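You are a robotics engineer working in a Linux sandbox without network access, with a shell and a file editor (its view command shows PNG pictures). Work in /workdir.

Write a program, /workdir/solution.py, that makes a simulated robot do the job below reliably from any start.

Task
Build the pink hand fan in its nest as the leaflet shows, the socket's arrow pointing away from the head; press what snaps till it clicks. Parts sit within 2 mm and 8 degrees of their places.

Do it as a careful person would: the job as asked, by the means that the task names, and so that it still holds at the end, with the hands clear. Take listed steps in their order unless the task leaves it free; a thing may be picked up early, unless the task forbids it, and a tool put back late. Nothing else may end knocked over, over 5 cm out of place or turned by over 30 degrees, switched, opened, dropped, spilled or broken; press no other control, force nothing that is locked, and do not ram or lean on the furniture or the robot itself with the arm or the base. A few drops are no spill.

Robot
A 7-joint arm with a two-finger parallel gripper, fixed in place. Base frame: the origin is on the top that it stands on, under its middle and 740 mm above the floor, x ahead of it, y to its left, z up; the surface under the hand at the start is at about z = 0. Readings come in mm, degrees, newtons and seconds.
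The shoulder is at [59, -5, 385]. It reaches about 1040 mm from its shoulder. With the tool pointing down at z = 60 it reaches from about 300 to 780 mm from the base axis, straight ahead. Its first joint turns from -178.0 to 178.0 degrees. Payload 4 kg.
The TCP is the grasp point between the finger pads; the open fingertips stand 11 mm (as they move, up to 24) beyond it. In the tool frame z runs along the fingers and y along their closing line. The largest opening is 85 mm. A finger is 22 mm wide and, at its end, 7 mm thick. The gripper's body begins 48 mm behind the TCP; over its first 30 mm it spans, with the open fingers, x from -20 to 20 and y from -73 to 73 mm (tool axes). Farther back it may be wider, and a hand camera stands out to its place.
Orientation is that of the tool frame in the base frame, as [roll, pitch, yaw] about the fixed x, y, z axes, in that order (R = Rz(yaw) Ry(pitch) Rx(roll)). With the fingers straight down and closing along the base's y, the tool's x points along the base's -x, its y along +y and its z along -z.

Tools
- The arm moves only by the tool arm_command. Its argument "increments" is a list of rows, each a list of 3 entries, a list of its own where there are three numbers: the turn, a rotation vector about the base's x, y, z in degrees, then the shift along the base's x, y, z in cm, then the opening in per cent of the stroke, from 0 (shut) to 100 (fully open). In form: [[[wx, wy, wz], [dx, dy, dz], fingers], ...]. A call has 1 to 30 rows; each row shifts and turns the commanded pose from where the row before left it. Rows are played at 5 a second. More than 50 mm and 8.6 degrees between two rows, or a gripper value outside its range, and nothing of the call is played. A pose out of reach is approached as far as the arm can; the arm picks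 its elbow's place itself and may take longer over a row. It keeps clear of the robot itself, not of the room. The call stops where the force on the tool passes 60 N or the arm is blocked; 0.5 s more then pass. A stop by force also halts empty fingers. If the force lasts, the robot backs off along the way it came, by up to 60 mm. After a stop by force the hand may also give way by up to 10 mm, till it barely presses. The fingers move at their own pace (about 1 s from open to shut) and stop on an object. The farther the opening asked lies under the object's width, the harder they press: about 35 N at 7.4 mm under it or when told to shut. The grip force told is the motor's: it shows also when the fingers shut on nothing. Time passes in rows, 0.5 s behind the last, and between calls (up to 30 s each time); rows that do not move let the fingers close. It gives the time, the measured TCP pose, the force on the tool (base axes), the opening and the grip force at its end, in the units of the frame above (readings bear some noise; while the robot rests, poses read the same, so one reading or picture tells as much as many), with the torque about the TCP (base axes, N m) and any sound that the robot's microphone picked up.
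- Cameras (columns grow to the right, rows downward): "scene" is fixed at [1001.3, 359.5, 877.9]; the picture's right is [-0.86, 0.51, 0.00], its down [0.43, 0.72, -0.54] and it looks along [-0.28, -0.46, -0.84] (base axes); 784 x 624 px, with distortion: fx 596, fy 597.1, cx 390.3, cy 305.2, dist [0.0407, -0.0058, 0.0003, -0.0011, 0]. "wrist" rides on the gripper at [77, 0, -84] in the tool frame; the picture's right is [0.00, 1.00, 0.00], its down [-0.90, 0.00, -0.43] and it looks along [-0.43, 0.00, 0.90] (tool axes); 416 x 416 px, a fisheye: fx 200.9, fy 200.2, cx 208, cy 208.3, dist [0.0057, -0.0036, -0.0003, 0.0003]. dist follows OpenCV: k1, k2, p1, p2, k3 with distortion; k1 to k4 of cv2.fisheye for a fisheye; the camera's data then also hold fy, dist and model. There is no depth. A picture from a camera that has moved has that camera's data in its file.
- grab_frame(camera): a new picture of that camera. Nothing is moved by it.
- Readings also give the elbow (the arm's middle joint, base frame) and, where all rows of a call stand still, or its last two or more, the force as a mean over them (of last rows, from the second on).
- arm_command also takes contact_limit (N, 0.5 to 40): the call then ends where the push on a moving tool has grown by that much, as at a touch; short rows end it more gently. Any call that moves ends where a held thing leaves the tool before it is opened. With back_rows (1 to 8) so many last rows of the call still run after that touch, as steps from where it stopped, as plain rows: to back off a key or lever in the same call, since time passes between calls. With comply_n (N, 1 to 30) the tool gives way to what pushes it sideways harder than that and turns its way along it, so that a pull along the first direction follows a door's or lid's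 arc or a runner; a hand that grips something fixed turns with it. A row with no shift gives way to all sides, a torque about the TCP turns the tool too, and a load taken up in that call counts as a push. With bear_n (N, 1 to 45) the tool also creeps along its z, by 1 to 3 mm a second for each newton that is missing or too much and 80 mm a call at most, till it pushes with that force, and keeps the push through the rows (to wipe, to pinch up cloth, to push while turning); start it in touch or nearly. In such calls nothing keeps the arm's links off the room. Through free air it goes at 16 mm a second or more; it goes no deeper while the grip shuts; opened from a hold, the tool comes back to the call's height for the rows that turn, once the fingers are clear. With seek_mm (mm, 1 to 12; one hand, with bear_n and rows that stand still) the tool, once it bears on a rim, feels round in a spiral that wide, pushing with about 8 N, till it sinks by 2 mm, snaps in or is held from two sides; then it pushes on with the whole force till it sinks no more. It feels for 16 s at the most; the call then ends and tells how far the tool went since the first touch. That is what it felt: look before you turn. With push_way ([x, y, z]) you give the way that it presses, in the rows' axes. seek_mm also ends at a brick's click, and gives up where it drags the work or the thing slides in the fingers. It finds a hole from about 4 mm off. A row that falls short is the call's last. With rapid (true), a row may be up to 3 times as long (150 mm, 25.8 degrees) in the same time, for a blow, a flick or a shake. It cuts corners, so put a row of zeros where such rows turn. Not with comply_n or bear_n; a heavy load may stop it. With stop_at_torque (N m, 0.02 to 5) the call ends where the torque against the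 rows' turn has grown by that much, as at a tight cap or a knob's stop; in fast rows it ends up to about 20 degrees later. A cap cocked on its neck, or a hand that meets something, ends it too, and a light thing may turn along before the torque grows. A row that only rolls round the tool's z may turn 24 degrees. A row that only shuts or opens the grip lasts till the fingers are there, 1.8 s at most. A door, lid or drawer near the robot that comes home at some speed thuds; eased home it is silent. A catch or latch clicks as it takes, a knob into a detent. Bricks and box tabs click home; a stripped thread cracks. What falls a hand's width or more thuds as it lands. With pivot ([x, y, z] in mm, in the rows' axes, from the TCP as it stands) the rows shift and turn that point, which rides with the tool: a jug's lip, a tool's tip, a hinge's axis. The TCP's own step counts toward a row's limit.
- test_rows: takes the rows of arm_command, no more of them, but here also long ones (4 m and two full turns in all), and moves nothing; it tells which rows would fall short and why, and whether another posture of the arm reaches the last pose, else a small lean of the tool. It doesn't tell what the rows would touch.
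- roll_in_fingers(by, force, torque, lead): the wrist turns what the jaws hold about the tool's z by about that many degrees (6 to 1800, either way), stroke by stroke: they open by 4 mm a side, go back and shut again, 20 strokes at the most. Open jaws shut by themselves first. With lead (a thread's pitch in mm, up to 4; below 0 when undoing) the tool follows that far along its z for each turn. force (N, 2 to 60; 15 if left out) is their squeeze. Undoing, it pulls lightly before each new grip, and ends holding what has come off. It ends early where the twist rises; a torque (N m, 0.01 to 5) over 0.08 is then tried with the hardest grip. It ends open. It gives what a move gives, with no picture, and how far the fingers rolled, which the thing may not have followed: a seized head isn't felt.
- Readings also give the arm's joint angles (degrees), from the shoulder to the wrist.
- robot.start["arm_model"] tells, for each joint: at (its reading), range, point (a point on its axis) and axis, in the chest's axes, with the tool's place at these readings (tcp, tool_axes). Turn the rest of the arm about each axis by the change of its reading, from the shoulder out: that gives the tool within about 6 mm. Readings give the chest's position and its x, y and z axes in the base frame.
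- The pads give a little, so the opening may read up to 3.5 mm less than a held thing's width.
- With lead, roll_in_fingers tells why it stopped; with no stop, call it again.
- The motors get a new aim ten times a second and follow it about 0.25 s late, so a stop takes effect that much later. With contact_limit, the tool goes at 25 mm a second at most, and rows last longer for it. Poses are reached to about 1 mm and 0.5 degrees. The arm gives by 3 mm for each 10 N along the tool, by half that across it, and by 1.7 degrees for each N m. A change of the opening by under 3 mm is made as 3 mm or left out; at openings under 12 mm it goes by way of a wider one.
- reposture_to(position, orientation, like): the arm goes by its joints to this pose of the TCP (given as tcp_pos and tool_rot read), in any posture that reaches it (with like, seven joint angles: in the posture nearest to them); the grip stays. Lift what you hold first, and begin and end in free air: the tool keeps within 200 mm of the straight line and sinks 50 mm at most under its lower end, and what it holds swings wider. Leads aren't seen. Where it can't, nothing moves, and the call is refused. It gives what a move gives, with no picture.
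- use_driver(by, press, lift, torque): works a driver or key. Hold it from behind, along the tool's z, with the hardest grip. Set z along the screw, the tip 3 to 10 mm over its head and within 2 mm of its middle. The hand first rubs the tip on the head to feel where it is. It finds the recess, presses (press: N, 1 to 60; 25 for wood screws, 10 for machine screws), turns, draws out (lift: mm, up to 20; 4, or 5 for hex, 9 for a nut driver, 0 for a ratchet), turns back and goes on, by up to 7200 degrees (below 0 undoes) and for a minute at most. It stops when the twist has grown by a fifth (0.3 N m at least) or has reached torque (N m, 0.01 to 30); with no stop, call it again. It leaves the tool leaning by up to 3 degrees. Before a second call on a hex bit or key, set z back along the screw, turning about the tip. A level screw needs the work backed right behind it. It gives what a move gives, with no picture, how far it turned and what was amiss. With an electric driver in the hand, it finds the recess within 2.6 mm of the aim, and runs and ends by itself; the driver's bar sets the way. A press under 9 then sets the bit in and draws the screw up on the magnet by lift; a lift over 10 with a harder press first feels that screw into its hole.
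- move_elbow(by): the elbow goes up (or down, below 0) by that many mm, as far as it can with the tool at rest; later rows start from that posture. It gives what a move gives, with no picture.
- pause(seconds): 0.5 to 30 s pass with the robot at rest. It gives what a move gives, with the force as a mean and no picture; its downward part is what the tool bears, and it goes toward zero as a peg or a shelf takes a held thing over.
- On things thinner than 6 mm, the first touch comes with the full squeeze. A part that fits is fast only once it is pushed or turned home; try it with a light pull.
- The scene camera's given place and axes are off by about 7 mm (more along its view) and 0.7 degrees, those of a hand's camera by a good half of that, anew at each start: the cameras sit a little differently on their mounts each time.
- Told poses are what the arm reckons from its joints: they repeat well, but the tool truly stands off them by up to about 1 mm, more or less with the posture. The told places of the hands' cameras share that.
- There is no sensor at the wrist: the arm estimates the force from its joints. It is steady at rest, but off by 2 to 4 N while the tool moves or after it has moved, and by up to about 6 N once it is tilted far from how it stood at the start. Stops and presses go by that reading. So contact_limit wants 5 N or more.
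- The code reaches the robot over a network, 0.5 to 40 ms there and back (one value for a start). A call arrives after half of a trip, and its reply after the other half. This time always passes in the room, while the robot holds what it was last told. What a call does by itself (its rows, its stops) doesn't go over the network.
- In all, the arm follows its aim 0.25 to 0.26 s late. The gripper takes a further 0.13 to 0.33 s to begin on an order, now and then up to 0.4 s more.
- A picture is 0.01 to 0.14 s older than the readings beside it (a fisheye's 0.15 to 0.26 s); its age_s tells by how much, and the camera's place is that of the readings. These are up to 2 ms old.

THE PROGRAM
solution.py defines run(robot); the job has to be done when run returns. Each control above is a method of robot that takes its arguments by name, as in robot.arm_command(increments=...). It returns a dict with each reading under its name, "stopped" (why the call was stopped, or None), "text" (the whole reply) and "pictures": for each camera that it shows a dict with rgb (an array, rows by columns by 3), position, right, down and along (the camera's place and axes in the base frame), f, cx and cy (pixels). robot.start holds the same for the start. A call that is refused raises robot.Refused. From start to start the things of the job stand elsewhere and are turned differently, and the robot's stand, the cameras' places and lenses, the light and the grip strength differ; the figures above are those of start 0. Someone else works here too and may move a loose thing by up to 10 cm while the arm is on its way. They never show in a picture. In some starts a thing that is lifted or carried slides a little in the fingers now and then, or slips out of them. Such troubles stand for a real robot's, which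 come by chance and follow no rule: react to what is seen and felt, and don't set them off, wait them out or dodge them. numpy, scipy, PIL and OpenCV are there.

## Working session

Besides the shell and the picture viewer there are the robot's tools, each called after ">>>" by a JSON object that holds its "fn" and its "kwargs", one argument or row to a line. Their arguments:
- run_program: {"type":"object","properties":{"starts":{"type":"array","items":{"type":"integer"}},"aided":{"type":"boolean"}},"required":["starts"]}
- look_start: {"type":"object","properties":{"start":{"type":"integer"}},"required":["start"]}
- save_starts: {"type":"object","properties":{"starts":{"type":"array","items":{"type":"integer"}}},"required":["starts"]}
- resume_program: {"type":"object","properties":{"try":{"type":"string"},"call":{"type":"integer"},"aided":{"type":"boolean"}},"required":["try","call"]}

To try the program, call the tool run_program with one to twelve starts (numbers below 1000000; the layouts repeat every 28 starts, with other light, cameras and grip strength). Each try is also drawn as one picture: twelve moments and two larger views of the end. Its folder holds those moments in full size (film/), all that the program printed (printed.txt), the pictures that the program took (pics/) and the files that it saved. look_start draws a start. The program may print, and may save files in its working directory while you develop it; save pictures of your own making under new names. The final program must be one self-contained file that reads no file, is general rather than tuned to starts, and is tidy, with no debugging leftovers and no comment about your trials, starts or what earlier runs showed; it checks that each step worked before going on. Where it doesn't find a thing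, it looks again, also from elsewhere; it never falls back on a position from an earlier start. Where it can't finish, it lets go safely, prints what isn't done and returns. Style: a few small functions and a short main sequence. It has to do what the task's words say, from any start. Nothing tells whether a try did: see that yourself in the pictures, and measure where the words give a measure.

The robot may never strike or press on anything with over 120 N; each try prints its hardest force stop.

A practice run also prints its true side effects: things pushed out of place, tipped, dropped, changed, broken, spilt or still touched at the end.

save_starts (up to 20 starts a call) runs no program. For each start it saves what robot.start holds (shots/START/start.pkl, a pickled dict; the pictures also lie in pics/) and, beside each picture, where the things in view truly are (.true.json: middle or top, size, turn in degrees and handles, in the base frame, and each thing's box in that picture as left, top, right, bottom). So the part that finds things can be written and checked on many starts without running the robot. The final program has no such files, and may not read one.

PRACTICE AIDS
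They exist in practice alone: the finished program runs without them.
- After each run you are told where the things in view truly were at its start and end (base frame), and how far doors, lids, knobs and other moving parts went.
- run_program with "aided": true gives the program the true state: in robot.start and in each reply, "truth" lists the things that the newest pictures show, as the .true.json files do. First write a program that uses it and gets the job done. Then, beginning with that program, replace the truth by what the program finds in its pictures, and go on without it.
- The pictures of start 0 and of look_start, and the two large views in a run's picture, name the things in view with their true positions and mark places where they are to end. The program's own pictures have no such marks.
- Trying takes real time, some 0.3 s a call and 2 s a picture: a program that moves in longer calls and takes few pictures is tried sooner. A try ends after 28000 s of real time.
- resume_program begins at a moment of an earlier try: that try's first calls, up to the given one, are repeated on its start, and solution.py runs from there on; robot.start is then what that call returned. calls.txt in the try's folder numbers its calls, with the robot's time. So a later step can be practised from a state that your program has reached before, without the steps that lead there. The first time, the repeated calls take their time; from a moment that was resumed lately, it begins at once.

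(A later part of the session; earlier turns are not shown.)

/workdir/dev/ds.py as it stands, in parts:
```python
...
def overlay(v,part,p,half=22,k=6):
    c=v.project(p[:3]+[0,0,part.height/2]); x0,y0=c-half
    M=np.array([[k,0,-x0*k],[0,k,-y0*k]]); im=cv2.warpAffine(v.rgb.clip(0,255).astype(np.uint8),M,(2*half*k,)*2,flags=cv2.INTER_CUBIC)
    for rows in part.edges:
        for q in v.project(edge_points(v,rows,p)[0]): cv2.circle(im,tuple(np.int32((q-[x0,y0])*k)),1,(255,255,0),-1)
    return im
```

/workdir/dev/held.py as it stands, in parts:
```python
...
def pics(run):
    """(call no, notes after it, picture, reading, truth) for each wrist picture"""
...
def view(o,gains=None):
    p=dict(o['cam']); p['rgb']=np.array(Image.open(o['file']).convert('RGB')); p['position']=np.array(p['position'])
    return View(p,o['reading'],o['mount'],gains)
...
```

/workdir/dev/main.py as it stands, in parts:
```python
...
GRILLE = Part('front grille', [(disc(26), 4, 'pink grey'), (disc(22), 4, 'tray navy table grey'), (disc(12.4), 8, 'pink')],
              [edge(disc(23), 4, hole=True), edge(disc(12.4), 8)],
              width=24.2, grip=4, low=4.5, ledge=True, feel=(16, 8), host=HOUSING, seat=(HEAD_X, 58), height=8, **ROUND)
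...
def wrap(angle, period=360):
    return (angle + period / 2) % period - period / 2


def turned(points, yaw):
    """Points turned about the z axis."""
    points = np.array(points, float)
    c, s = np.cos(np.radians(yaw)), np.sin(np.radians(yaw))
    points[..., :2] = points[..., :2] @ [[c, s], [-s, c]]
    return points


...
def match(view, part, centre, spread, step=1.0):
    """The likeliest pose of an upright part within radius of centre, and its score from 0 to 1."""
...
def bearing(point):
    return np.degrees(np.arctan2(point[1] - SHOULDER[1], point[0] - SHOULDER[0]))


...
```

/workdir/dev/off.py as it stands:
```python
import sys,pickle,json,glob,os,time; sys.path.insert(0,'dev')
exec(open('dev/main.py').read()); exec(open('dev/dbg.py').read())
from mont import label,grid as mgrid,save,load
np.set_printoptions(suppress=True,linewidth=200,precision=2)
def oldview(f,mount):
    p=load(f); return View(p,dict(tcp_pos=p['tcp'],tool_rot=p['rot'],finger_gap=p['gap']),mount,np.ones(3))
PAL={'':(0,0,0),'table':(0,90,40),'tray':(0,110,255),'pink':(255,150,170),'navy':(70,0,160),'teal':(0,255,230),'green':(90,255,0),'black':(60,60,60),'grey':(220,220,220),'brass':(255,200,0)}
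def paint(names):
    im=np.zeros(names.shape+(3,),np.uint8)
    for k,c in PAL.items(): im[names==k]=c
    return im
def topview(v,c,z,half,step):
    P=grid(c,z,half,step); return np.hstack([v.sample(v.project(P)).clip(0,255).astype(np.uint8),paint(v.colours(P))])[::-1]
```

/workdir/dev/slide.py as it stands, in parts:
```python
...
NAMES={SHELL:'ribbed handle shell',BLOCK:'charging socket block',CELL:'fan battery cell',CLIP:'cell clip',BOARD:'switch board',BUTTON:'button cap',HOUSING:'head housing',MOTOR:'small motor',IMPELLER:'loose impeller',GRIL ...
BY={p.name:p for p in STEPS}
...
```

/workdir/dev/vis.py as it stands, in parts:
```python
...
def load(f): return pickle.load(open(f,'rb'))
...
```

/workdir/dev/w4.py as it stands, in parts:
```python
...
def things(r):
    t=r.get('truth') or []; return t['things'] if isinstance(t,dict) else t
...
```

View /workdir/runs/036_start41/film.png

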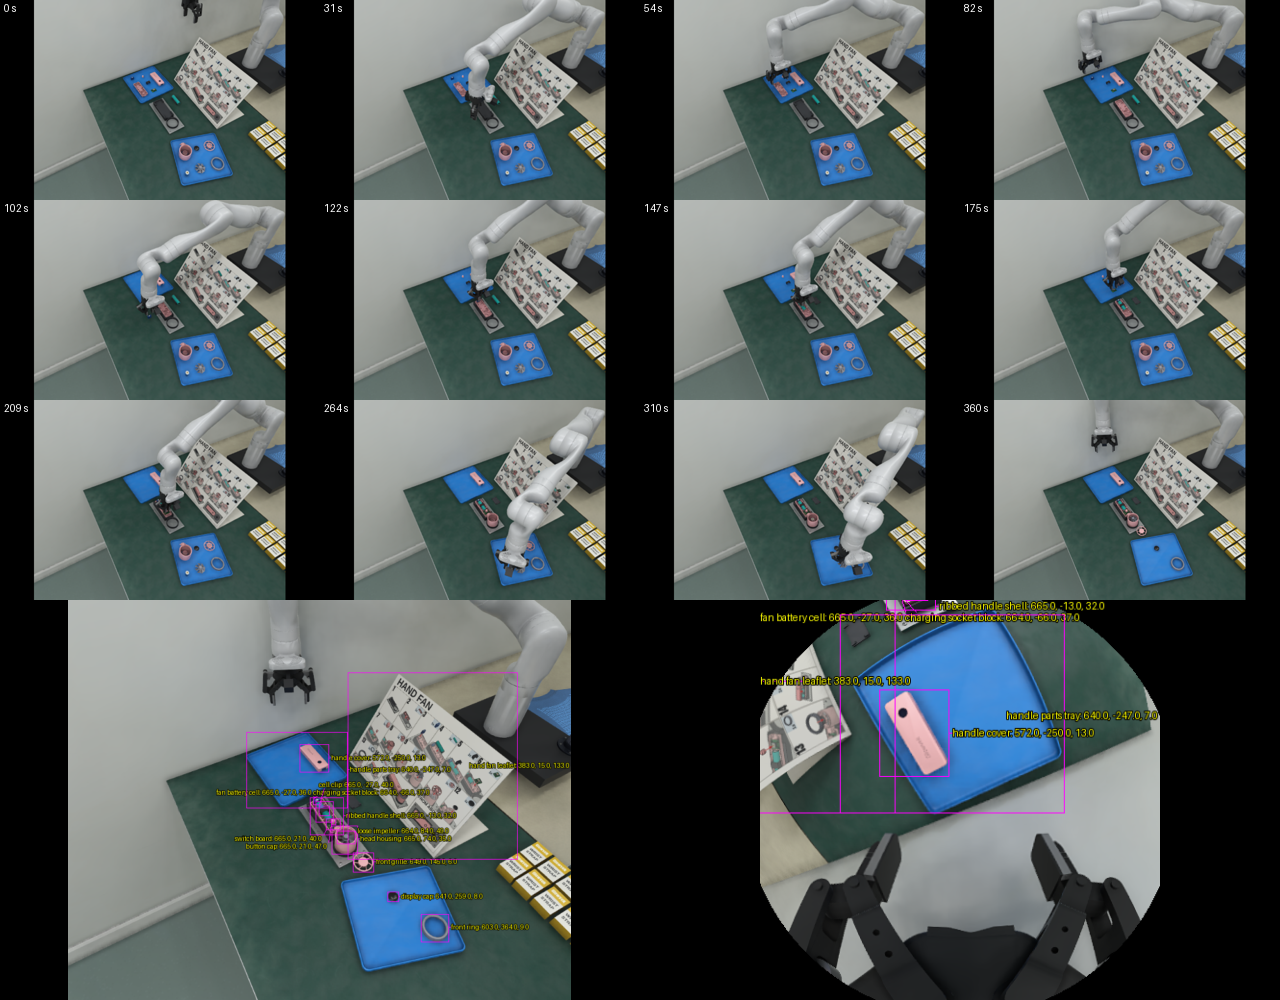

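```bash
cd /workdir && cat dev/ds.py; cat > /tmp/m.py <<'E'
exec(open('dev/ds.py').read())
ims=[]
for s in (41,46):
    run=f'runs/036_start{s}'
    L=load(run+'/log.pkl')
    for l in L:
        if l[0]=='grab_frame' and l[1]>170+12*(s==46):
            t=things(l[3]); g=t.get('front grille')
            print(s,l[1],g and {k:g[k] for k in g if k not in('box',)})
    fs=sorted(glob.glob(run+'/pics/*_wrist.png'))[-8:]
    ims.append(np.hstack([cv2.imread(f) for f in fs[:4]]));ims.append(np.hstack([cv2.imread(f) for f in fs[4:]]))
cv2.imwrite('v/a.png',np.vstack(ims))
E
python /tmp/m.py
```

```text
exec(open("dev/slide.py").read().split("\nif __na"+"me__")[0])
def note(*a): pass
def dataset(pattern,tag):
    for run in sorted(glob.glob(f'runs/{pattern}*')):
        if not os.path.exists(run+'/log.pkl'): continue
        P=pics(run); g=view(P[0]).gains
        for o in tagged(P,tag):
            n=[n for n in o['notes'] if n[0]==tag][0]; part=BY[n[1]]; t=things(o).get(NAMES[part])
            tp=None
            if t:
                tp=np.array([*t['centre'],t['yaw']],float)
                if part is HOUSING: tp[:2]+=turned([10,0],tp[3])
            yield run[5:],o,n,part,tp,(lambda o=o,g=g:view(o,g))
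def residuals(v,part,p):
    out=[]
    for k,rows in enumerate(part.edges):
        own,px,ac=measure_edge(v,rows,p,2.5)
        if not len(own): out.append([np.nan]*4); continue
        P=placed(own,p); r=((px-v.project(P))*ac).sum(1)
        i=np.argmin(np.linalg.norm(own[:,None,:2]-rows[None,:,:2],axis=-1),1); n=np.c_[turned(rows[i,2:4],p[3]),0*r]
        g=((v.project(P+n)-v.project(P))*ac).sum(1)
        q=np.round(np.arctan2(rows[i,3],rows[i,2])/(np.pi/2))%4
        out.append([np.median((r/g)[q==j]) if (q==j).any() else np.nan for j in range(4)])
    return out
def overlay(v,part,p,half=22,k=6):
    c=v.project(p[:3]+[0,0,part.height/2]); x0,y0=c-half
    M=np.array([[k,0,-x0*k],[0,k,-y0*k]]); im=cv2.warpAffine(v.rgb.clip(0,255).astype(np.uint8),M,(2*half*k,)*2,flags=cv2.INTER_CUBIC)
    for rows in part.edges:
        for q in v.project(edge_points(v,rows,p)[0]): cv2.circle(im,tuple(np.int32((q-[x0,y0])*k)),1,(255,255,0),-1)
    return im
41 173 {'name': 'front grille', 'centre': [649.0, 145.0, 6.0], 'size': [51.0, 50.0, 8.0], 'yaw': 95.0, 'tilt': 172, 'foot_top_z': [-2.0, 14.0]}
41 175 {'name': 'front grille', 'centre': [649.0, 145.0, 6.0], 'size': [51.0, 50.0, 8.0], 'yaw': 95.0, 'tilt': 172, 'foot_top_z': [-2.0, 14.0]}
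41 177 {'name': 'front grille', 'centre': [649.0, 145.0, 6.0], 'size': [51.0, 50.0, 8.0], 'yaw': 95.0, 'tilt': 172, 'foot_top_z': [-2.0, 14.0]}
41 179 {'name': 'front grille', 'centre': [649.0, 145.0, 6.0], 'size': [51.0, 50.0, 8.0], 'yaw': 95.0, 'tilt': 172, 'foot_top_z': [-2.0, 14.0]}
41 181 {'name': 'front grille', 'centre': [649.0, 145.0, 6.0], 'size': [51.0, 50.0, 8.0], 'yaw': 95.0, 'tilt': 172, 'foot_top_z': [-2.0, 14.0]}
41 183 {'name': 'front grille', 'centre': [649.0, 145.0, 6.0], 'size': [51.0, 50.0, 8.0], 'yaw': 95.0, 'tilt': 172, 'foot_top_z': [-2.0, 14.0]}
41 185 {'name': 'front grille', 'centre': [649.0, 145.0, 6.0], 'size': [51.0, 50.0, 8.0], 'yaw': 95.0, 'tilt': 172, 'foot_top_z': [-2.0, 14.0]}
41 187 {'name': 'front grille', 'centre': [649.0, 145.0, 6.0], 'size': [51.0, 50.0, 8.0], 'yaw': 95.0, 'tilt': 172, 'foot_top_z': [-2.0, 14.0]}
46 185 {'name': 'front grille', 'centre': [758.0, 60.0, 9.0], 'size': [51.0, 50.0, 8.0], 'yaw': 58.0, 'tilt': 160, 'foot_top_z': [-4.0, 21.0]}
46 187 {'name': 'front grille', 'centre': [758.0, 60.0, 9.0], 'size': [51.0, 50.0, 8.0], 'yaw': 58.0, 'tilt': 160, 'foot_top_z': [-4.0, 21.0]}
46 189 {'name': 'front grille', 'centre': [758.0, 60.0, 9.0], 'size': [51.0, 50.0, 8.0], 'yaw': 58.0, 'tilt': 160, 'foot_top_z': [-4.0, 21.0]}
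46 191 {'name': 'front grille', 'centre': [758.0, 60.0, 9.0], 'size': [51.0, 50.0, 8.0], 'yaw': 58.0, 'tilt': 160, 'foot_top_z': [-4.0, 21.0]}
46 193 {'name': 'front grille', 'centre': [758.0, 60.0, 9.0], 'size': [51.0, 50.0, 8.0], 'yaw': 58.0, 'tilt': 160, 'foot_top_z': [-4.0, 21.0]}
46 195 {'name': 'front grille', 'centre': [758.0, 60.0, 9.0], 'size': [51.0, 50.0, 8.0], 'yaw': 58.0, 'tilt': 160, 'foot_top_z': [-4.0, 21.0]}
46 197 {'name': 'front grille', 'centre': [758.0, 60.0, 9.0], 'size': [51.0, 50.0, 8.0], 'yaw': 58.0, 'tilt': 160, 'foot_top_z': [-4.0, 21.0]}
46 199 {'name': 'front grille', 'centre': [758.0, 60.0, 9.0], 'size': [51.0, 50.0, 8.0], 'yaw': 58.0, 'tilt': 160, 'foot_top_z': [-4.0, 21.0]}
```

View /workdir/v/a.png

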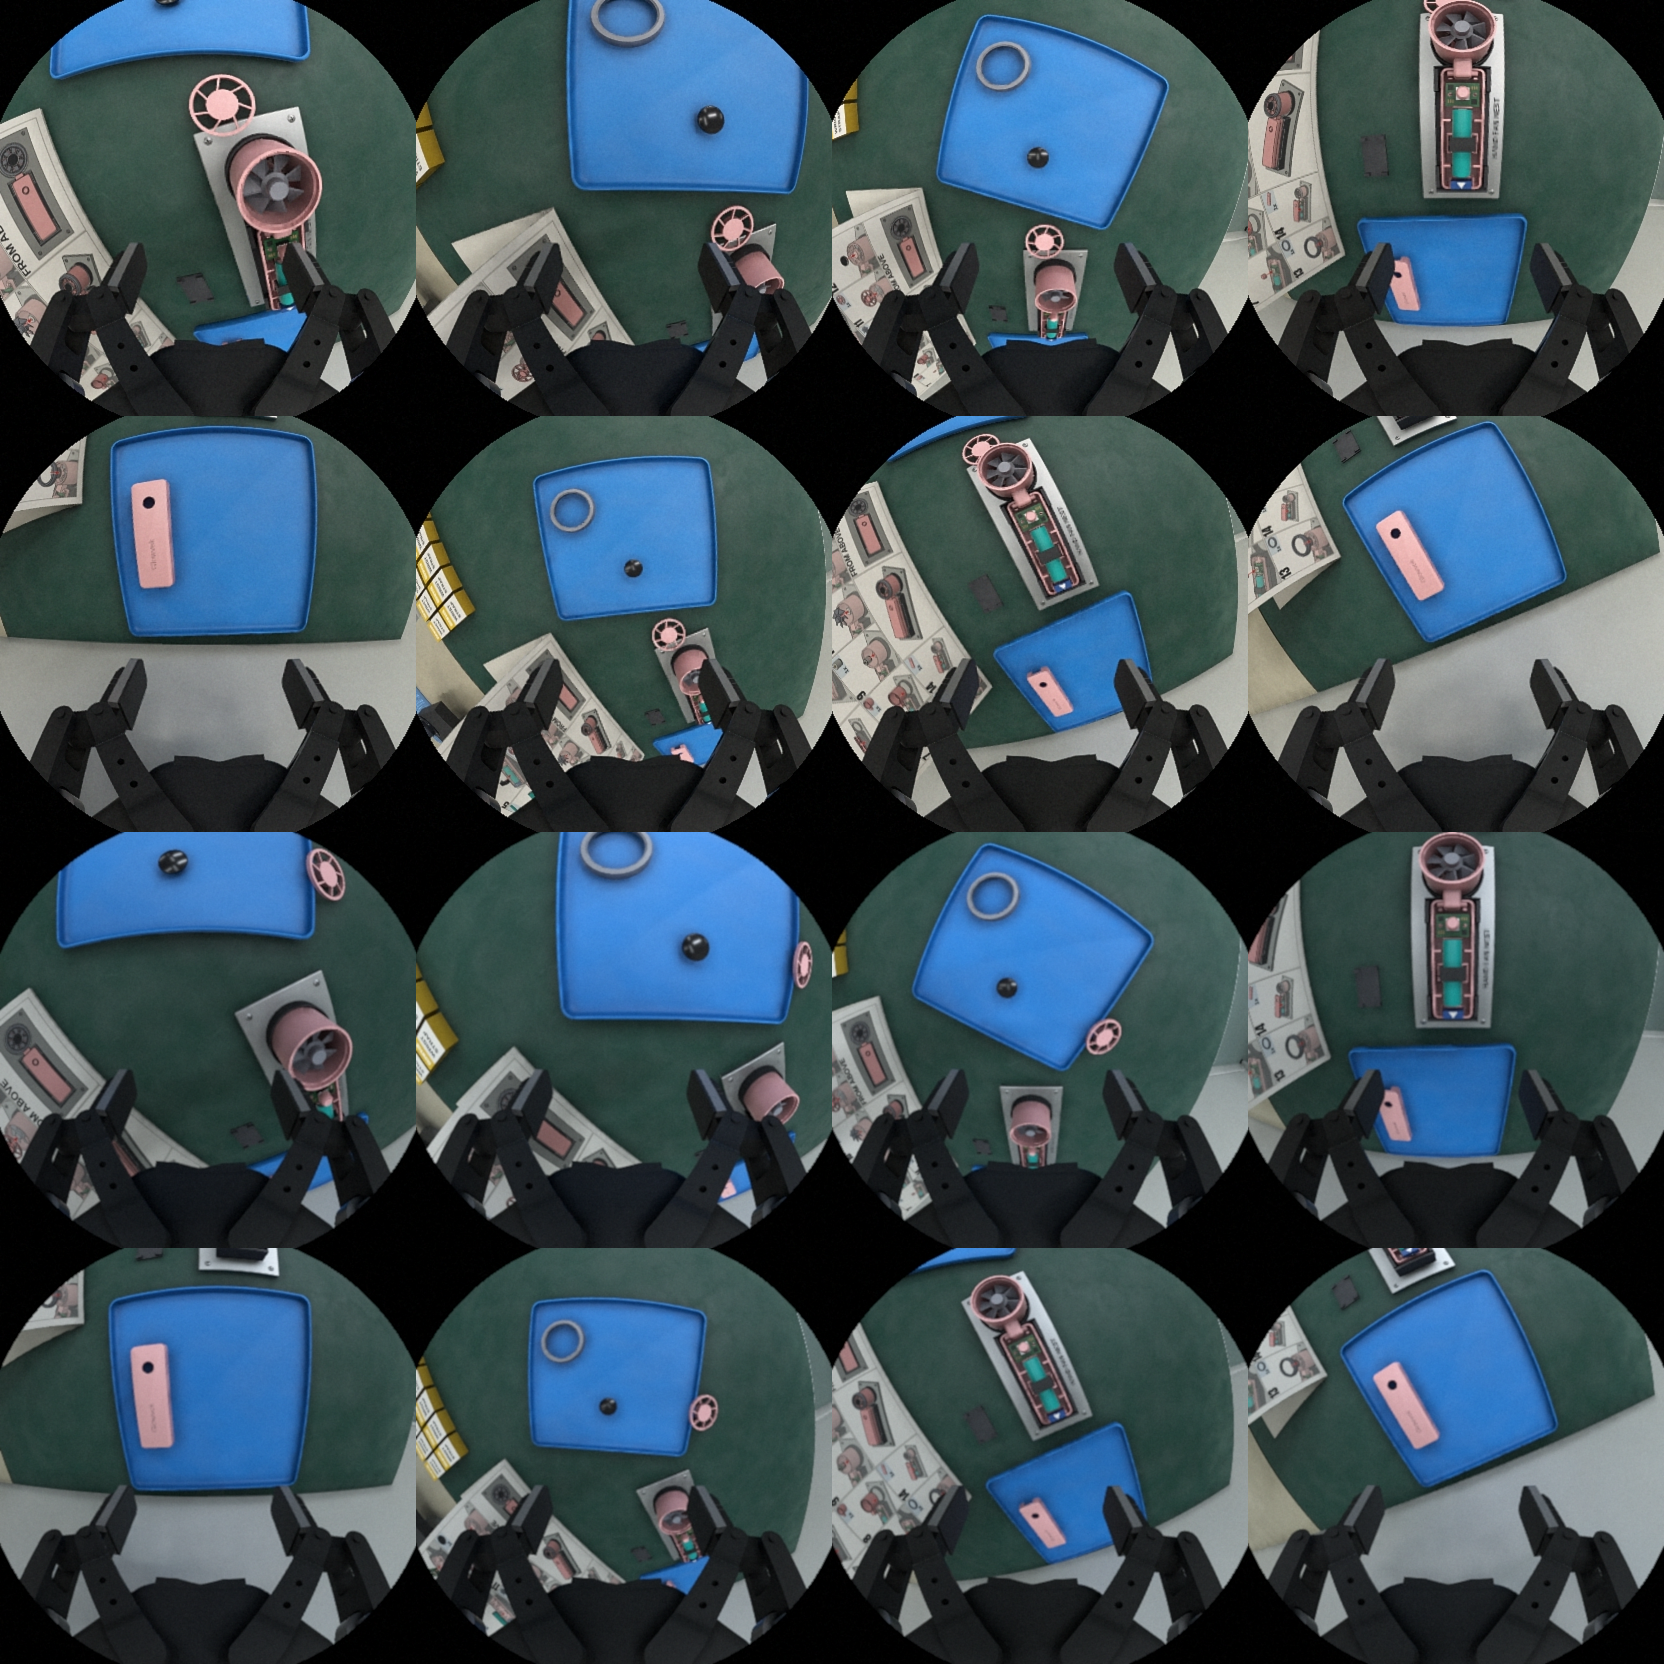

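```bash
cd /workdir && cat dev/slide.py | head -60; cat > /tmp/m.py <<'E'
exec(open('dev/ds.py').read())
n=0
for run in sorted(glob.glob('runs/0*')):
    if not os.path.exists(run+'/log.pkl'): continue
    try: L=load(run+'/log.pkl')
    except Exception as e: continue
    g=sum(1 for l in L if l[0]=='note' and l[2][0]=='grasp')
    n+=g>8
    for i,l in enumerate(L):
        if l[0]=='arm_command' and l[3]['stopped'] and 'left the tool' in l[3]['stopped']:
            nm=[x[2][1] for x in L[:i] if x[0]=='note' and x[2][0]=='grasp'][-1:]
            if not nm: continue
            part=BY[nm[0]]
            later=[things(x[3]).get(NAMES[part]) for x in L[i:] if x[0]=='grab_frame']
            later=[x for x in later if x][:1]
            print(run,l[1],nm[0],'t',l[3]['time'],'row',l[3]['stopped'][11:18],'of',len(l[2]['increments']),'tcp',l[3]['tcp_pos'],later and (later[0]['centre'],later[0]['tilt']), 'built' in open(run+'/printed.txt').read())
print(n)
E
python /tmp/m.py
```

```text
exec(open("dev/held.py").read().split("\nif __na"+"me__")[0])
NAMES={SHELL:'ribbed handle shell',BLOCK:'charging socket block',CELL:'fan battery cell',CLIP:'cell clip',BOARD:'switch board',BUTTON:'button cap',HOUSING:'head housing',MOTOR:'small motor',IMPELLER:'loose impeller',GRILLE:'front grille',CAP:'display cap',RING:'front ring',COVER:'handle cover'}
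BY={p.name:p for p in STEPS}
def things(o):
    t=o.get('truth') or []; t=t['things'] if isinstance(t,dict) else t
    return {x['name']:x for x in t}
def inhand(r,part):
    t=things(r).get(NAMES[part])
    if t is None: return None
    R=Rot.from_euler('xyz',r['tool_rot'],degrees=True)
    return np.r_[turned(np.array(t['centre'])-r['tcp_pos'],-r['tool_rot'][2]),t.get('tilt',0),r['finger_gap']]
if __name__=='__main__':
  for run in sorted(os.path.dirname(f) for f in glob.glob(f"runs/{sys.argv[1]}*/log.pkl")):
    L=load(run+'/log.pkl'); R={l[1]:l[3] for l in L if l[0]=='arm_command'}; g=None; out=[]; k=0
    for l in L:
        if l[0]=='note' and l[2][0]=='grasp': g=l[1]
        if l[0]=='note' and l[2][0]=='carried':
            part=BY[l[2][1]]; a,b=inhand(R[g],part),inhand(R[l[1]],part); k+=1
            if a is None or b is None: continue
            d=b-a
            if abs(d[:3]).max()>1.7 or abs(d[3])>2:
                e=things(R[l[1]])[NAMES[part]]
                out.append(f'#{k} @{l[1]} {part.name} {np.round(d,1).tolist()}'+(f" DROP z{e['centre'][2]} tilt{e.get('tilt')}" if d[2]<-9 else ''))
    print(run[5:],k,*out)
runs/019_start1 100 head housing t 176.8 row row 5:  of 12 tcp [641.4, 118.6, 138.4] ([599.0, 183.0, 30.0], 90) False
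runs/019_start8 187 front ring t 312.9 row row 1:  of 1 tcp [662.8, -17.2, 92.6] ([664.0, -17.0, 63.0], 0) True
runs/019_start9 137 impeller t 230.1 row row 1:  of 2 tcp [328.5, 684.2, 44.7] ([328.0, 686.0, 12.0], 0) False
runs/019_start9 145 impeller t 242.2 row row 1:  of 2 tcp [328.9, 684.6, 44.7] ([328.0, 687.0, 12.0], 0) False
runs/021_start5 73 battery cell t 120.1 row row 4:  of 4 tcp [504.9, -94.6, 84.0] ([480.0, -93.0, 9.0], 172) True
runs/026_start15 134 switch board t 215.6 row row 2:  of 2 tcp [665.7, -78.9, 68.8] ([664.0, -79.0, 40.0], 0) False
runs/027_start15 166 motor t 279.9 row row 10: of 19 tcp [748.5, 44.4, 87.4] ([829.0, -7.0, 8.0], 90) False
runs/030_start17 213 motor t 407.1 row row 5:  of 5 tcp [627.3, -130.2, 111.0] ([642.0, -148.0, 8.0], 90) False
runs/030_start25 68 battery cell t 133.3 row row 8:  of 8 tcp [615.5, -176.0, 83.3] ([615.0, -176.0, 36.0], 11) False
runs/031_start15 206 front ring t 377.5 row row 1:  of 1 tcp [664.4, -17.2, 108.5] ([664.0, -17.0, 63.0], 0) True
runs/031_start17 156 motor t 293.7 row row 4:  of 5 tcp [626.7, -129.9, 91.8] ([650.0, -130.0, 8.0], 90) False
runs/032_start17 63 motor t 129.4 row row 2:  of 2 tcp [659.1, -123.6, 38.6] [] False
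runs/033_start10 157 front grille t 285.0 row row 4:  of 5 tcp [555.1, 238.7, 79.6] ([580.0, 228.0, 8.0], 0) True
runs/033_start16 124 motor t 238.6 row row 15: of 17 tcp [744.8, -14.4, 84.8] ([753.0, 22.0, 15.0], 0) True
runs/034_start9 119 motor t 259.0 row row 2:  of 2 tcp [385.7, 619.0, 43.2] [] False
runs/036_start41 171 front grille t 334.2 row row 7:  of 12 tcp [640.0, 136.7, 97.0] ([649.0, 145.0, 6.0], 172) False
runs/036_start46 183 front grille t 346.2 row row 6:  of 13 tcp [624.8, 41.5, 96.1] ([758.0, 60.0, 9.0], 160) False
77
```

```bash
cd /workdir && for r in 02 03; do python dev/slide.py $r 2>&1 | grep '#' | cut -c1-330; done
```

```text
020_start10 14 #6 @110 button cap [0.2, -0.2, -1.8, 0.0, 0.0]
021_start1 13 #12 @218 front ring [0.4, 1.8, -0.1, 1.0, 0.0]
021_start12 15 #15 @257 handle cover [0.3, -0.3, -5.3, 1.0, 0.0]
021_start13 15 #8 @136 head housing [0.6, -0.1, 0.8, 3.0, 0.0]
021_start5 15 #4 @73 battery cell [0.5, 25.0, -52.9, 159.0, -18.0] DROP z9.0 tilt172
027_start1 24 #6 @95 button cap [0.1, -0.1, -1.8, 0.0, 0.0]
027_start15 9 #9 @166 motor [9.9, -94.6, -52.8, 90.0, -15.6] DROP z8.0 tilt90
030_start17 13 #10 @176 head housing [2.0, -0.2, 1.8, 6.0, 0.0] #13 @213 motor [-19.4, -12.0, -76.5, 90.0, -15.6] DROP z8.0 tilt90
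030_start25 4 #4 @68 battery cell [-0.0, 0.6, -25.6, -1.0, -18.0] DROP z36.0 tilt11
031_start17 11 #11 @156 motor [-3.3, -22.5, -60.4, 90.0, -16.0] DROP z8.0 tilt90
031_start5 16 #4 @85 battery cell [-0.6, -0.2, 1.0, -3.0, -0.4] #15 @222 handle cover [0.7, -0.1, -3.2, 3.0, 0.0]
032_start4 7 #3 @85 motor [31.9, -0.4, 8.2, -89.0, 0.0] #5 @119 motor [30.8, -0.2, 8.1, -89.0, 0.0] #7 @165 motor [29.7, -0.4, 8.9, -90.0, 0.0]
032_start9 7 #3 @81 motor [32.0, -0.3, 6.4, -90.0, 0.0] #6 @144 motor [31.7, 0.4, 7.2, -89.0, 0.0]
033_start10 15 #11 @157 front grille [-5.4, -26.5, -48.2, 0.0, -23.5] DROP z8.0 tilt0
033_start13 15 #2 @44 socket block [0.3, -0.3, -3.6, 0.0, 0.0]
033_start16 15 #8 @124 motor [25.8, 19.5, -47.3, 0.0, -16.0] DROP z15.0 tilt0
033_start6 18 #1 @26 handle shell [-0.5, 0.4, -2.5, 1.0, 0.0] #2 @30 handle shell [0.6, -0.2, -6.2, 0.0, 0.0] #3 @40 handle shell [0.6, -0.1, -2.9, 0.0, 0.0] #4 @44 handle shell [0.8, 0.4, -2.9, 0.0, 0.0] #12 @153 motor [0.1, -0.0, -2.3, -1.0, 0.0]
034_start22 3 #3 @75 motor [27.4, -0.1, 4.6, -76.0, 0.0]
034_start4 2 #2 @55 motor [26.0, 0.4, 2.9, -75.0, 0.0]
034_start9 4 #2 @49 motor [27.5, -1.1, 3.5, -75.0, 0.0] #4 @98 motor [27.2, 0.2, 3.4, -75.0, 0.0]
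035_start30 14 #1 @26 handle shell [-1.3, -0.5, -4.0, 1.0, 0.0]
035_start35 15 #8 @109 head housing [-2.0, -0.7, 2.2, 3.0, -0.3]
035_start37 17 #16 @239 handle cover [0.6, -0.3, -4.9, 1.0, 0.0] #17 @249 handle cover [-0.6, 0.0, -2.3, 0.0, 0.0]
035_start40 22 #7 @109 button cap [-0.6, -0.2, -1.9, -1.0, 0.0]
036_start41 12 #12 @171 front grille [7.9, -9.1, -66.4, 172.0, -23.5] DROP z6.0 tilt172
036_start45 16 #1 @26 handle shell [0.1, 0.2, -3.7, 1.0, 0.0]
036_start46 13 #13 @183 front grille [54.3, -120.4, -58.5, 150.0, -23.8] DROP z14.0 tilt150
```

```bash
cd /workdir && cat dev/x4.py; cat dev/held.py | head -40; cat > /tmp/m.py <<'E'
exec(open('dev/ds.py').read())
ims=[]
for s,calls in ((41,(166,173,177)),(46,(178,185,189))):
    run=f'runs/036_start{s}'
    P=pics(run); g=view(P[0]).gains
    row=[]
    for o in P:
        if o['n'] in calls:
            v=view(o,g); t=things(o)['front grille']; p=np.array([*t['centre'][:2],t['centre'][2]-4,0.])
            row.append(overlay(v,GRILLE,p,half=45,k=5)); print(s,o['n'],match(v,GRILLE,p,10),p)
    ims.append(np.hstack(row))
cv2.imwrite('v/a.png',np.vstack(ims)[...,::-1])
E
python /tmp/m.py
```

```text
def _run(robot):
    """lays the motor on its side at various places, then lets the program recover it"""
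    b=Builder(robot); b.calibrate(b.find_nest()); arm=b.arm
    rng=np.random.default_rng(int(robot.start['tcp_pos'][0]*10))
    for k in range(3):
        b.hint=None
        shape,pose=b.find(MOTOR)
        while shape is not MOTOR:
            b.stand_up(MOTOR,shape,pose); shape,pose=b.find(MOTOR)
        hold=b.grasp(MOTOR,pose,any_stance(MOTOR,pose))
        p=placed([rng.uniform(-40,260),rng.choice([-1,1])*rng.uniform(70,110),0],b.nest)
        hand=within_reach([*p[:2],95,bearing(p)+rng.uniform(-100,100),-10],20)
        arm.travel(raised(hand,25),120); arm.move(raised(np.r_[hand[:4],-45],-25),rest=2); arm.move(25,rest=5)
        b.hint=np.array([*arm.tip,0])
        try:
            shape,pose=b.find(MOTOR); print('found',shape is MOTOR,np.round(pose))
            if shape is not MOTOR: b.stand_up(MOTOR,shape,pose)
            shape,pose=b.find(MOTOR); print('then',shape is MOTOR,np.round(pose))
        except Failed as e: print(e)
exec(open('dev/off.py').read())
from PIL import Image
def pics(run):
    """(call no, notes after it, picture, reading, truth) for each wrist picture"""
    L=load(f'{run}/log.pkl'); out=[]; last=None; mount=np.zeros(6)
    files=sorted(glob.glob(f'{run}/pics/*_wrist.png')); files=[f for f in files if not f.endswith('000_wrist.png')]; k=0
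    for l in L:
        if l[0]=='note':
            if l[2][0]=='calibrated': mount=l[2][2]
            if out and out[-1]['n']==l[1]: out[-1]['notes'].append(l[2])
        elif l[0]=='grab_frame':
            if l[2]['camera']!='wrist': continue
            f=files[k]; k+=1; j=json.load(open(f[:-4]+'.json'))
            out.append(dict(n=l[1],notes=[],file=f,cam=j,reading=last,truth=l[3].get('truth')))
        else: last=l[3]
    for o in out: o['mount']=mount
    return out
def view(o,gains=None):
    p=dict(o['cam']); p['rgb']=np.array(Image.open(o['file']).convert('RGB')); p['position']=np.array(p['position'])
    return View(p,o['reading'],o['mount'],gains)
def tagged(P,tag): return [o for o in P if any(n[0]==tag for n in o['notes'])]
if __name__=='__main__':
    P=pics(sys.argv[1]); print(P[0]['cam'].keys(),len(P))
    ims=[]
    for o in tagged(P,'held'):
        im=np.array(Image.open(o['file']).convert('RGB'))[150:370,108:308]
        ims.append(label(cv2.resize(im,None,fx=1.7,fy=1.7,interpolation=cv2.INTER_CUBIC),o['notes'][0][1]))
    save('v/a.png',mgrid(ims,5))
41 166 (np.float32(0.7724982), array([578., 277.,   0.,   0.])) [578. 278.   4.   0.]
41 173 (np.float32(0.05651975), array([648., 144.,   0.,   0.])) [649. 145.   2.   0.]
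41 177 (np.float32(0.06020634), array([648., 145.,   0.,   0.])) [649. 145.   2.   0.]
46 178 (np.float32(0.7174866), array([584., 149.,   0.,   0.])) [584. 149.   4.   0.]
46 185 (np.float32(0.030100888), array([748.,  50.,   0.,   0.])) [758.  60.   5.   0.]
46 189 (np.float32(0.11711943), array([748.,  66.,   0.,   0.])) [758.  60.   5.   0.]
```

View /workdir/v/a.png

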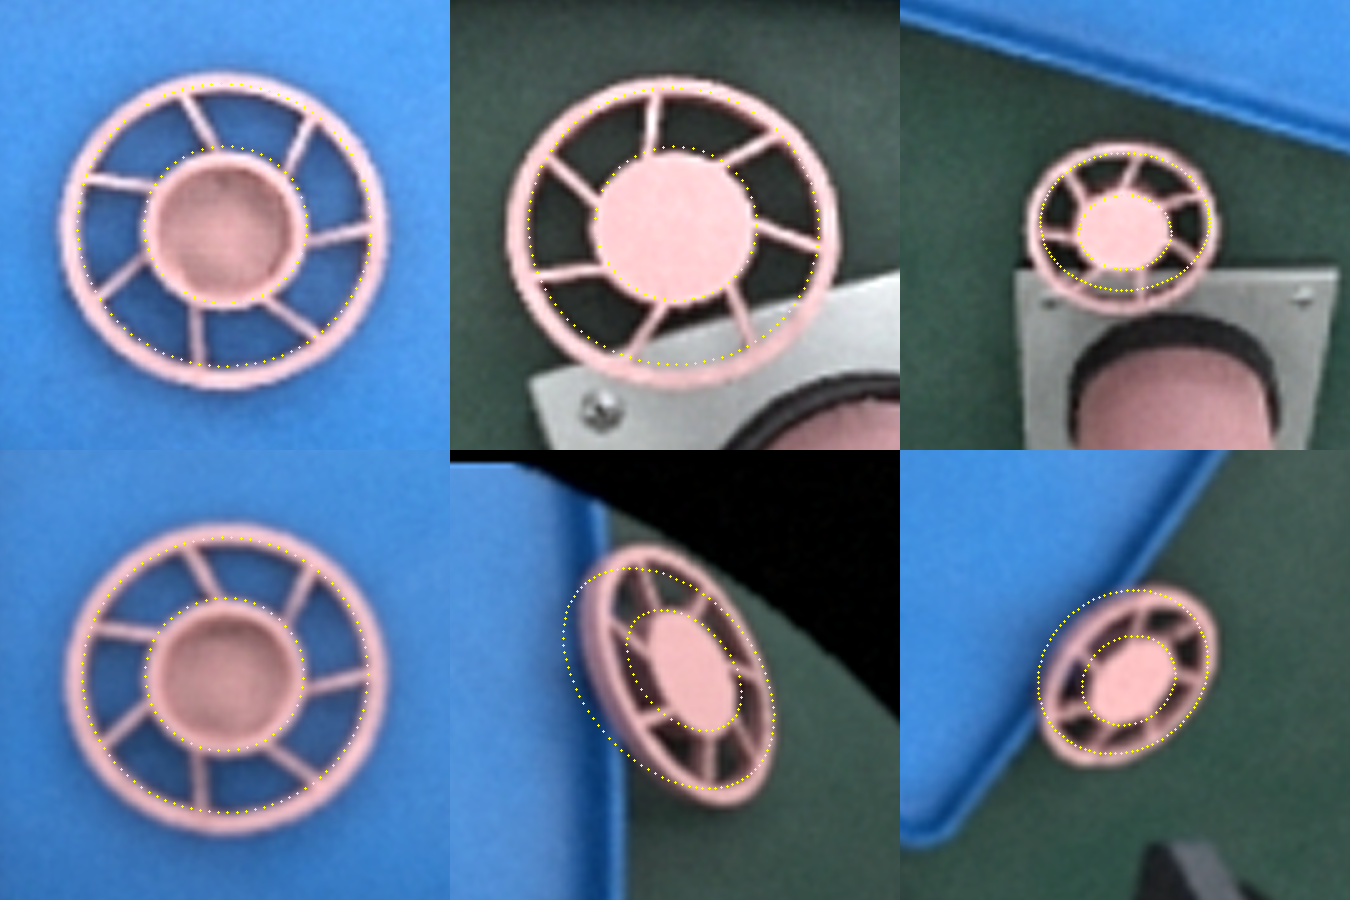

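```bash
cd /workdir && cp dev/main.py dev/main_v6.py && cat > /tmp/m.py <<'E'
exec(open('dev/ds.py').read())
for s in list(range(0,56)):
    for run in sorted(glob.glob(f'runs/03[3-6]_start{s}'))[-1:]:
        L=load(run+'/log.pkl'); n=[l[2][1] for l in L if l[0]=='note' and l[2][0]=='calibrated'][0]
        tr=[l[2][1] for l in L if l[0]=='note' and l[2][0]=='nest'][0]
        lf=[things(l[3]).get('hand fan leaflet') for l in L if l[0]=='grab_frame']; lf=[x for x in lf if x][0]
        print(s,np.round(n),'r',round(np.hypot(*n[:2])),'twist',round(wrap(n[3]-bearing(n))),'trays',[np.round(turned(t-n[:2],-n[3])).tolist() for t in tr],'leaflet',np.round(turned(np.array(lf['centre'][:2])-n[:2],-n[3])),lf['size'],round(wrap(lf['yaw']-n[3])))
E
python /tmp/m.py; grep -h "fit front grille" runs/03*/log.txt | awk '{print $5,$8}' | sort | awk '$2=="0.00"' | head -20;  grep -h "fit front ring" runs/03*/log.txt | awk '{print $5,$8}' | sort | awk '$2=="0.00"' | head
```

```text
0 [ 664. -113.    0.   90.] r 674 twist 101 trays [[311.0, -41.0], [-227.0, 46.0]] leaflet [-23. 323.] [420.0, 193.0, 265.0] -1
2 [614. -63.   0.  90.] r 617 twist 96 trays [[321.0, -23.0], [-225.0, -39.0]] leaflet [-16. 310.] [420.0, 193.0, 265.0] -5
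3 [ 717. -114.    0.   90.] r 726 twist 100 trays [[288.0, 71.0], [-215.0, 42.0]] leaflet [-99. 296.] [420.0, 193.0, 265.0] -1
4 [ 513. -235.    0.  180.] r 564 twist -153 trays [[-225.0, -21.0], [292.0, 54.0]] leaflet [ 61. 296.] [420.0, 193.0, 265.0] -1
6 [666. -13.   0.  90.] r 666 twist 92 trays [[290.0, 11.0], [-245.0, 51.0]] leaflet [-58. 322.] [420.0, 193.0, 265.0] -3
7 [664. -14.   0.  90.] r 664 twist 91 trays [[290.0, 81.0], [-255.0, 49.0]] leaflet [-77. 309.] [420.0, 193.0, 265.0] 6
9 [479. 390.   0. 135.] r 618 twist 92 trays [[271.0, -65.0], [-238.0, 29.0]] leaflet [ 49. 328.] [420.0, 193.0, 265.0] -3
10 [615. -13.   0.  90.] r 615 twist 91 trays [[282.0, -18.0], [-238.0, 49.0]] leaflet [ 38. 311.] [420.0, 193.0, 265.0] -6
11 [714. -63.   0.  90.] r 717 twist 96 trays [[270.0, 34.0], [-245.0, 74.0]] leaflet [104. 307.] [420.0, 193.0, 265.0] -2
12 [715. -63.   0.  90.] r 717 twist 96 trays [[324.0, 20.0], [-234.0, 52.0]] leaflet [  2. 301.] [420.0, 193.0, 265.0] -4
13 [665. -13.   0.  90.] r 665 twist 91 trays [[309.0, 29.0], [-249.0, 49.0]] leaflet [ 27. 282.] [420.0, 193.0, 265.0] -1
16 [666. -14.   0.  90.] r 666 twist 92 trays [[292.0, -57.0], [-215.0, 32.0]] leaflet [ 75. 294.] [420.0, 193.0, 265.0] 3
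22 [ 616. -113.    0.   90.] r 626 twist 101 trays [[338.0, 1.0], [-204.0, 62.0]] leaflet [ 21. 328.] [420.0, 193.0, 265.0] 3
28 [ 664. -114.    0.   90.] r 674 twist 101 trays [[308.0, -48.0], [-238.0, 39.0]] leaflet [-22. 323.] [420.0, 193.0, 265.0] -1
29 [613. -64.   0.  90.] r 616 twist 96 trays [[316.0, 5.0], [-254.0, 53.0]] leaflet [-60. 311.] [420.0, 193.0, 265.0] -6
30 [615. -62.   0.  90.] r 618 twist 96 trays [[309.0, 0.0], [-252.0, -14.0]] leaflet [-17. 311.] [420.0, 193.0, 265.0] -5
31 [ 715. -114.    0.   90.] r 724 twist 100 trays [[261.0, 87.0], [-269.0, 66.0]] leaflet [-98. 294.] [420.0, 193.0, 265.0] -1
32 [ 514. -235.    0.  180.] r 565 twist -153 trays [[-226.0, -27.0], [291.0, 40.0]] leaflet [ 62. 296.] [420.0, 193.0, 265.0] -1
33 [ 665. -114.    0.   90.] r 675 twist 101 trays [[302.0, 76.0], [-232.0, 67.0]] leaflet [ 32. 299.] [420.0, 193.0, 265.0] 1
34 [664. -14.   0.  90.] r 665 twist 91 trays [[294.0, 16.0], [-248.0, 56.0]] leaflet [-60. 320.] [420.0, 193.0, 265.0] -3
35 [665. -13.   0.  90.] r 665 twist 91 trays [[299.0, 92.0], [-242.0, 70.0]] leaflet [-79. 310.] [420.0, 193.0, 265.0] 6
36 [ 664. -113.    0.   90.] r 674 twist 100 trays [[304.0, 10.0], [-225.0, 76.0]] leaflet [ 57. 289.] [420.0, 193.0, 265.0] -2
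37 [480. 390.   0. 135.] r 619 twist 92 trays [[282.0, -63.0], [-221.0, 32.0]] leaflet [ 48. 329.] [420.0, 193.0, 265.0] -3
39 [715. -63.   0.  90.] r 717 twist 95 trays [[271.0, 35.0], [-249.0, 76.0]] leaflet [104. 308.] [420.0, 193.0, 265.0] -2
40 [716. -62.   0.  90.] r 719 twist 95 trays [[326.0, 25.0], [-226.0, 50.0]] leaflet [  1. 302.] [420.0, 193.0, 265.0] -4
41 [665. -14.   0.  90.] r 665 twist 91 trays [[306.0, 16.0], [-250.0, 28.0]] leaflet [ 28. 282.] [420.0, 193.0, 265.0] -1
42 [ 715. -113.    0.   90.] r 724 twist 100 trays [[318.0, 12.0], [-219.0, 45.0]] leaflet [-64. 317.] [420.0, 193.0, 265.0] -5
43 [ 664. -114.    0.   90.] r 674 twist 101 trays [[307.0, -26.0], [-236.0, 29.0]] leaflet [ 96. 289.] [420.0, 193.0, 265.0] -3
44 [665. -13.   0.  90.] r 665 twist 91 trays [[267.0, -34.0], [-249.0, 61.0]] leaflet [ 72. 294.] [420.0, 193.0, 265.0] 3
45 [ 716. -164.    0.   90.] r 734 twist 104 trays [[271.0, 18.0], [-256.0, 51.0]] leaflet [ 75. 330.] [420.0, 193.0, 265.0] -3
46 [ 665. -163.    0.   90.] r 685 twist 105 trays [[316.0, -10.0], [-228.0, 19.0]] leaflet [ 70. 302.] [420.0, 193.0, 265.0] 5
47 [664. -13.   0.  90.] r 664 twist 91 trays [[279.0, 25.0], [-235.0, 28.0]] leaflet [-81. 296.] [420.0, 193.0, 265.0] 5
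48 [665. -13.   0.  90.] r 666 twist 91 trays [[315.0, -29.0], [-210.0, 47.0]] leaflet [-31. 329.] [420.0, 193.0, 265.0] 1
49 [665. -63.   0.  90.] r 668 twist 96 trays [[255.0, 78.0], [-272.0, 66.0]] leaflet [-102.  297.] [420.0, 193.0, 265.0] -5
50 [ 615. -113.    0.   90.] r 625 twist 102 trays [[345.0, -9.0], [-213.0, 63.0]] leaflet [ 22. 327.] [420.0, 193.0, 265.0] 3
51 [666. -12.   0.  90.] r 666 twist 91 trays [[296.0, -38.0], [-246.0, 48.0]] leaflet [ 96. 292.] [420.0, 193.0, 265.0] -3
52 [616. -63.   0.  90.] r 619 twist 97 trays [[319.0, -30.0], [-237.0, 9.0]] leaflet [-34. 313.] [420.0, 193.0, 265.0] 8
0.00 0.00
0.00 0.00
0.00 0.00
```

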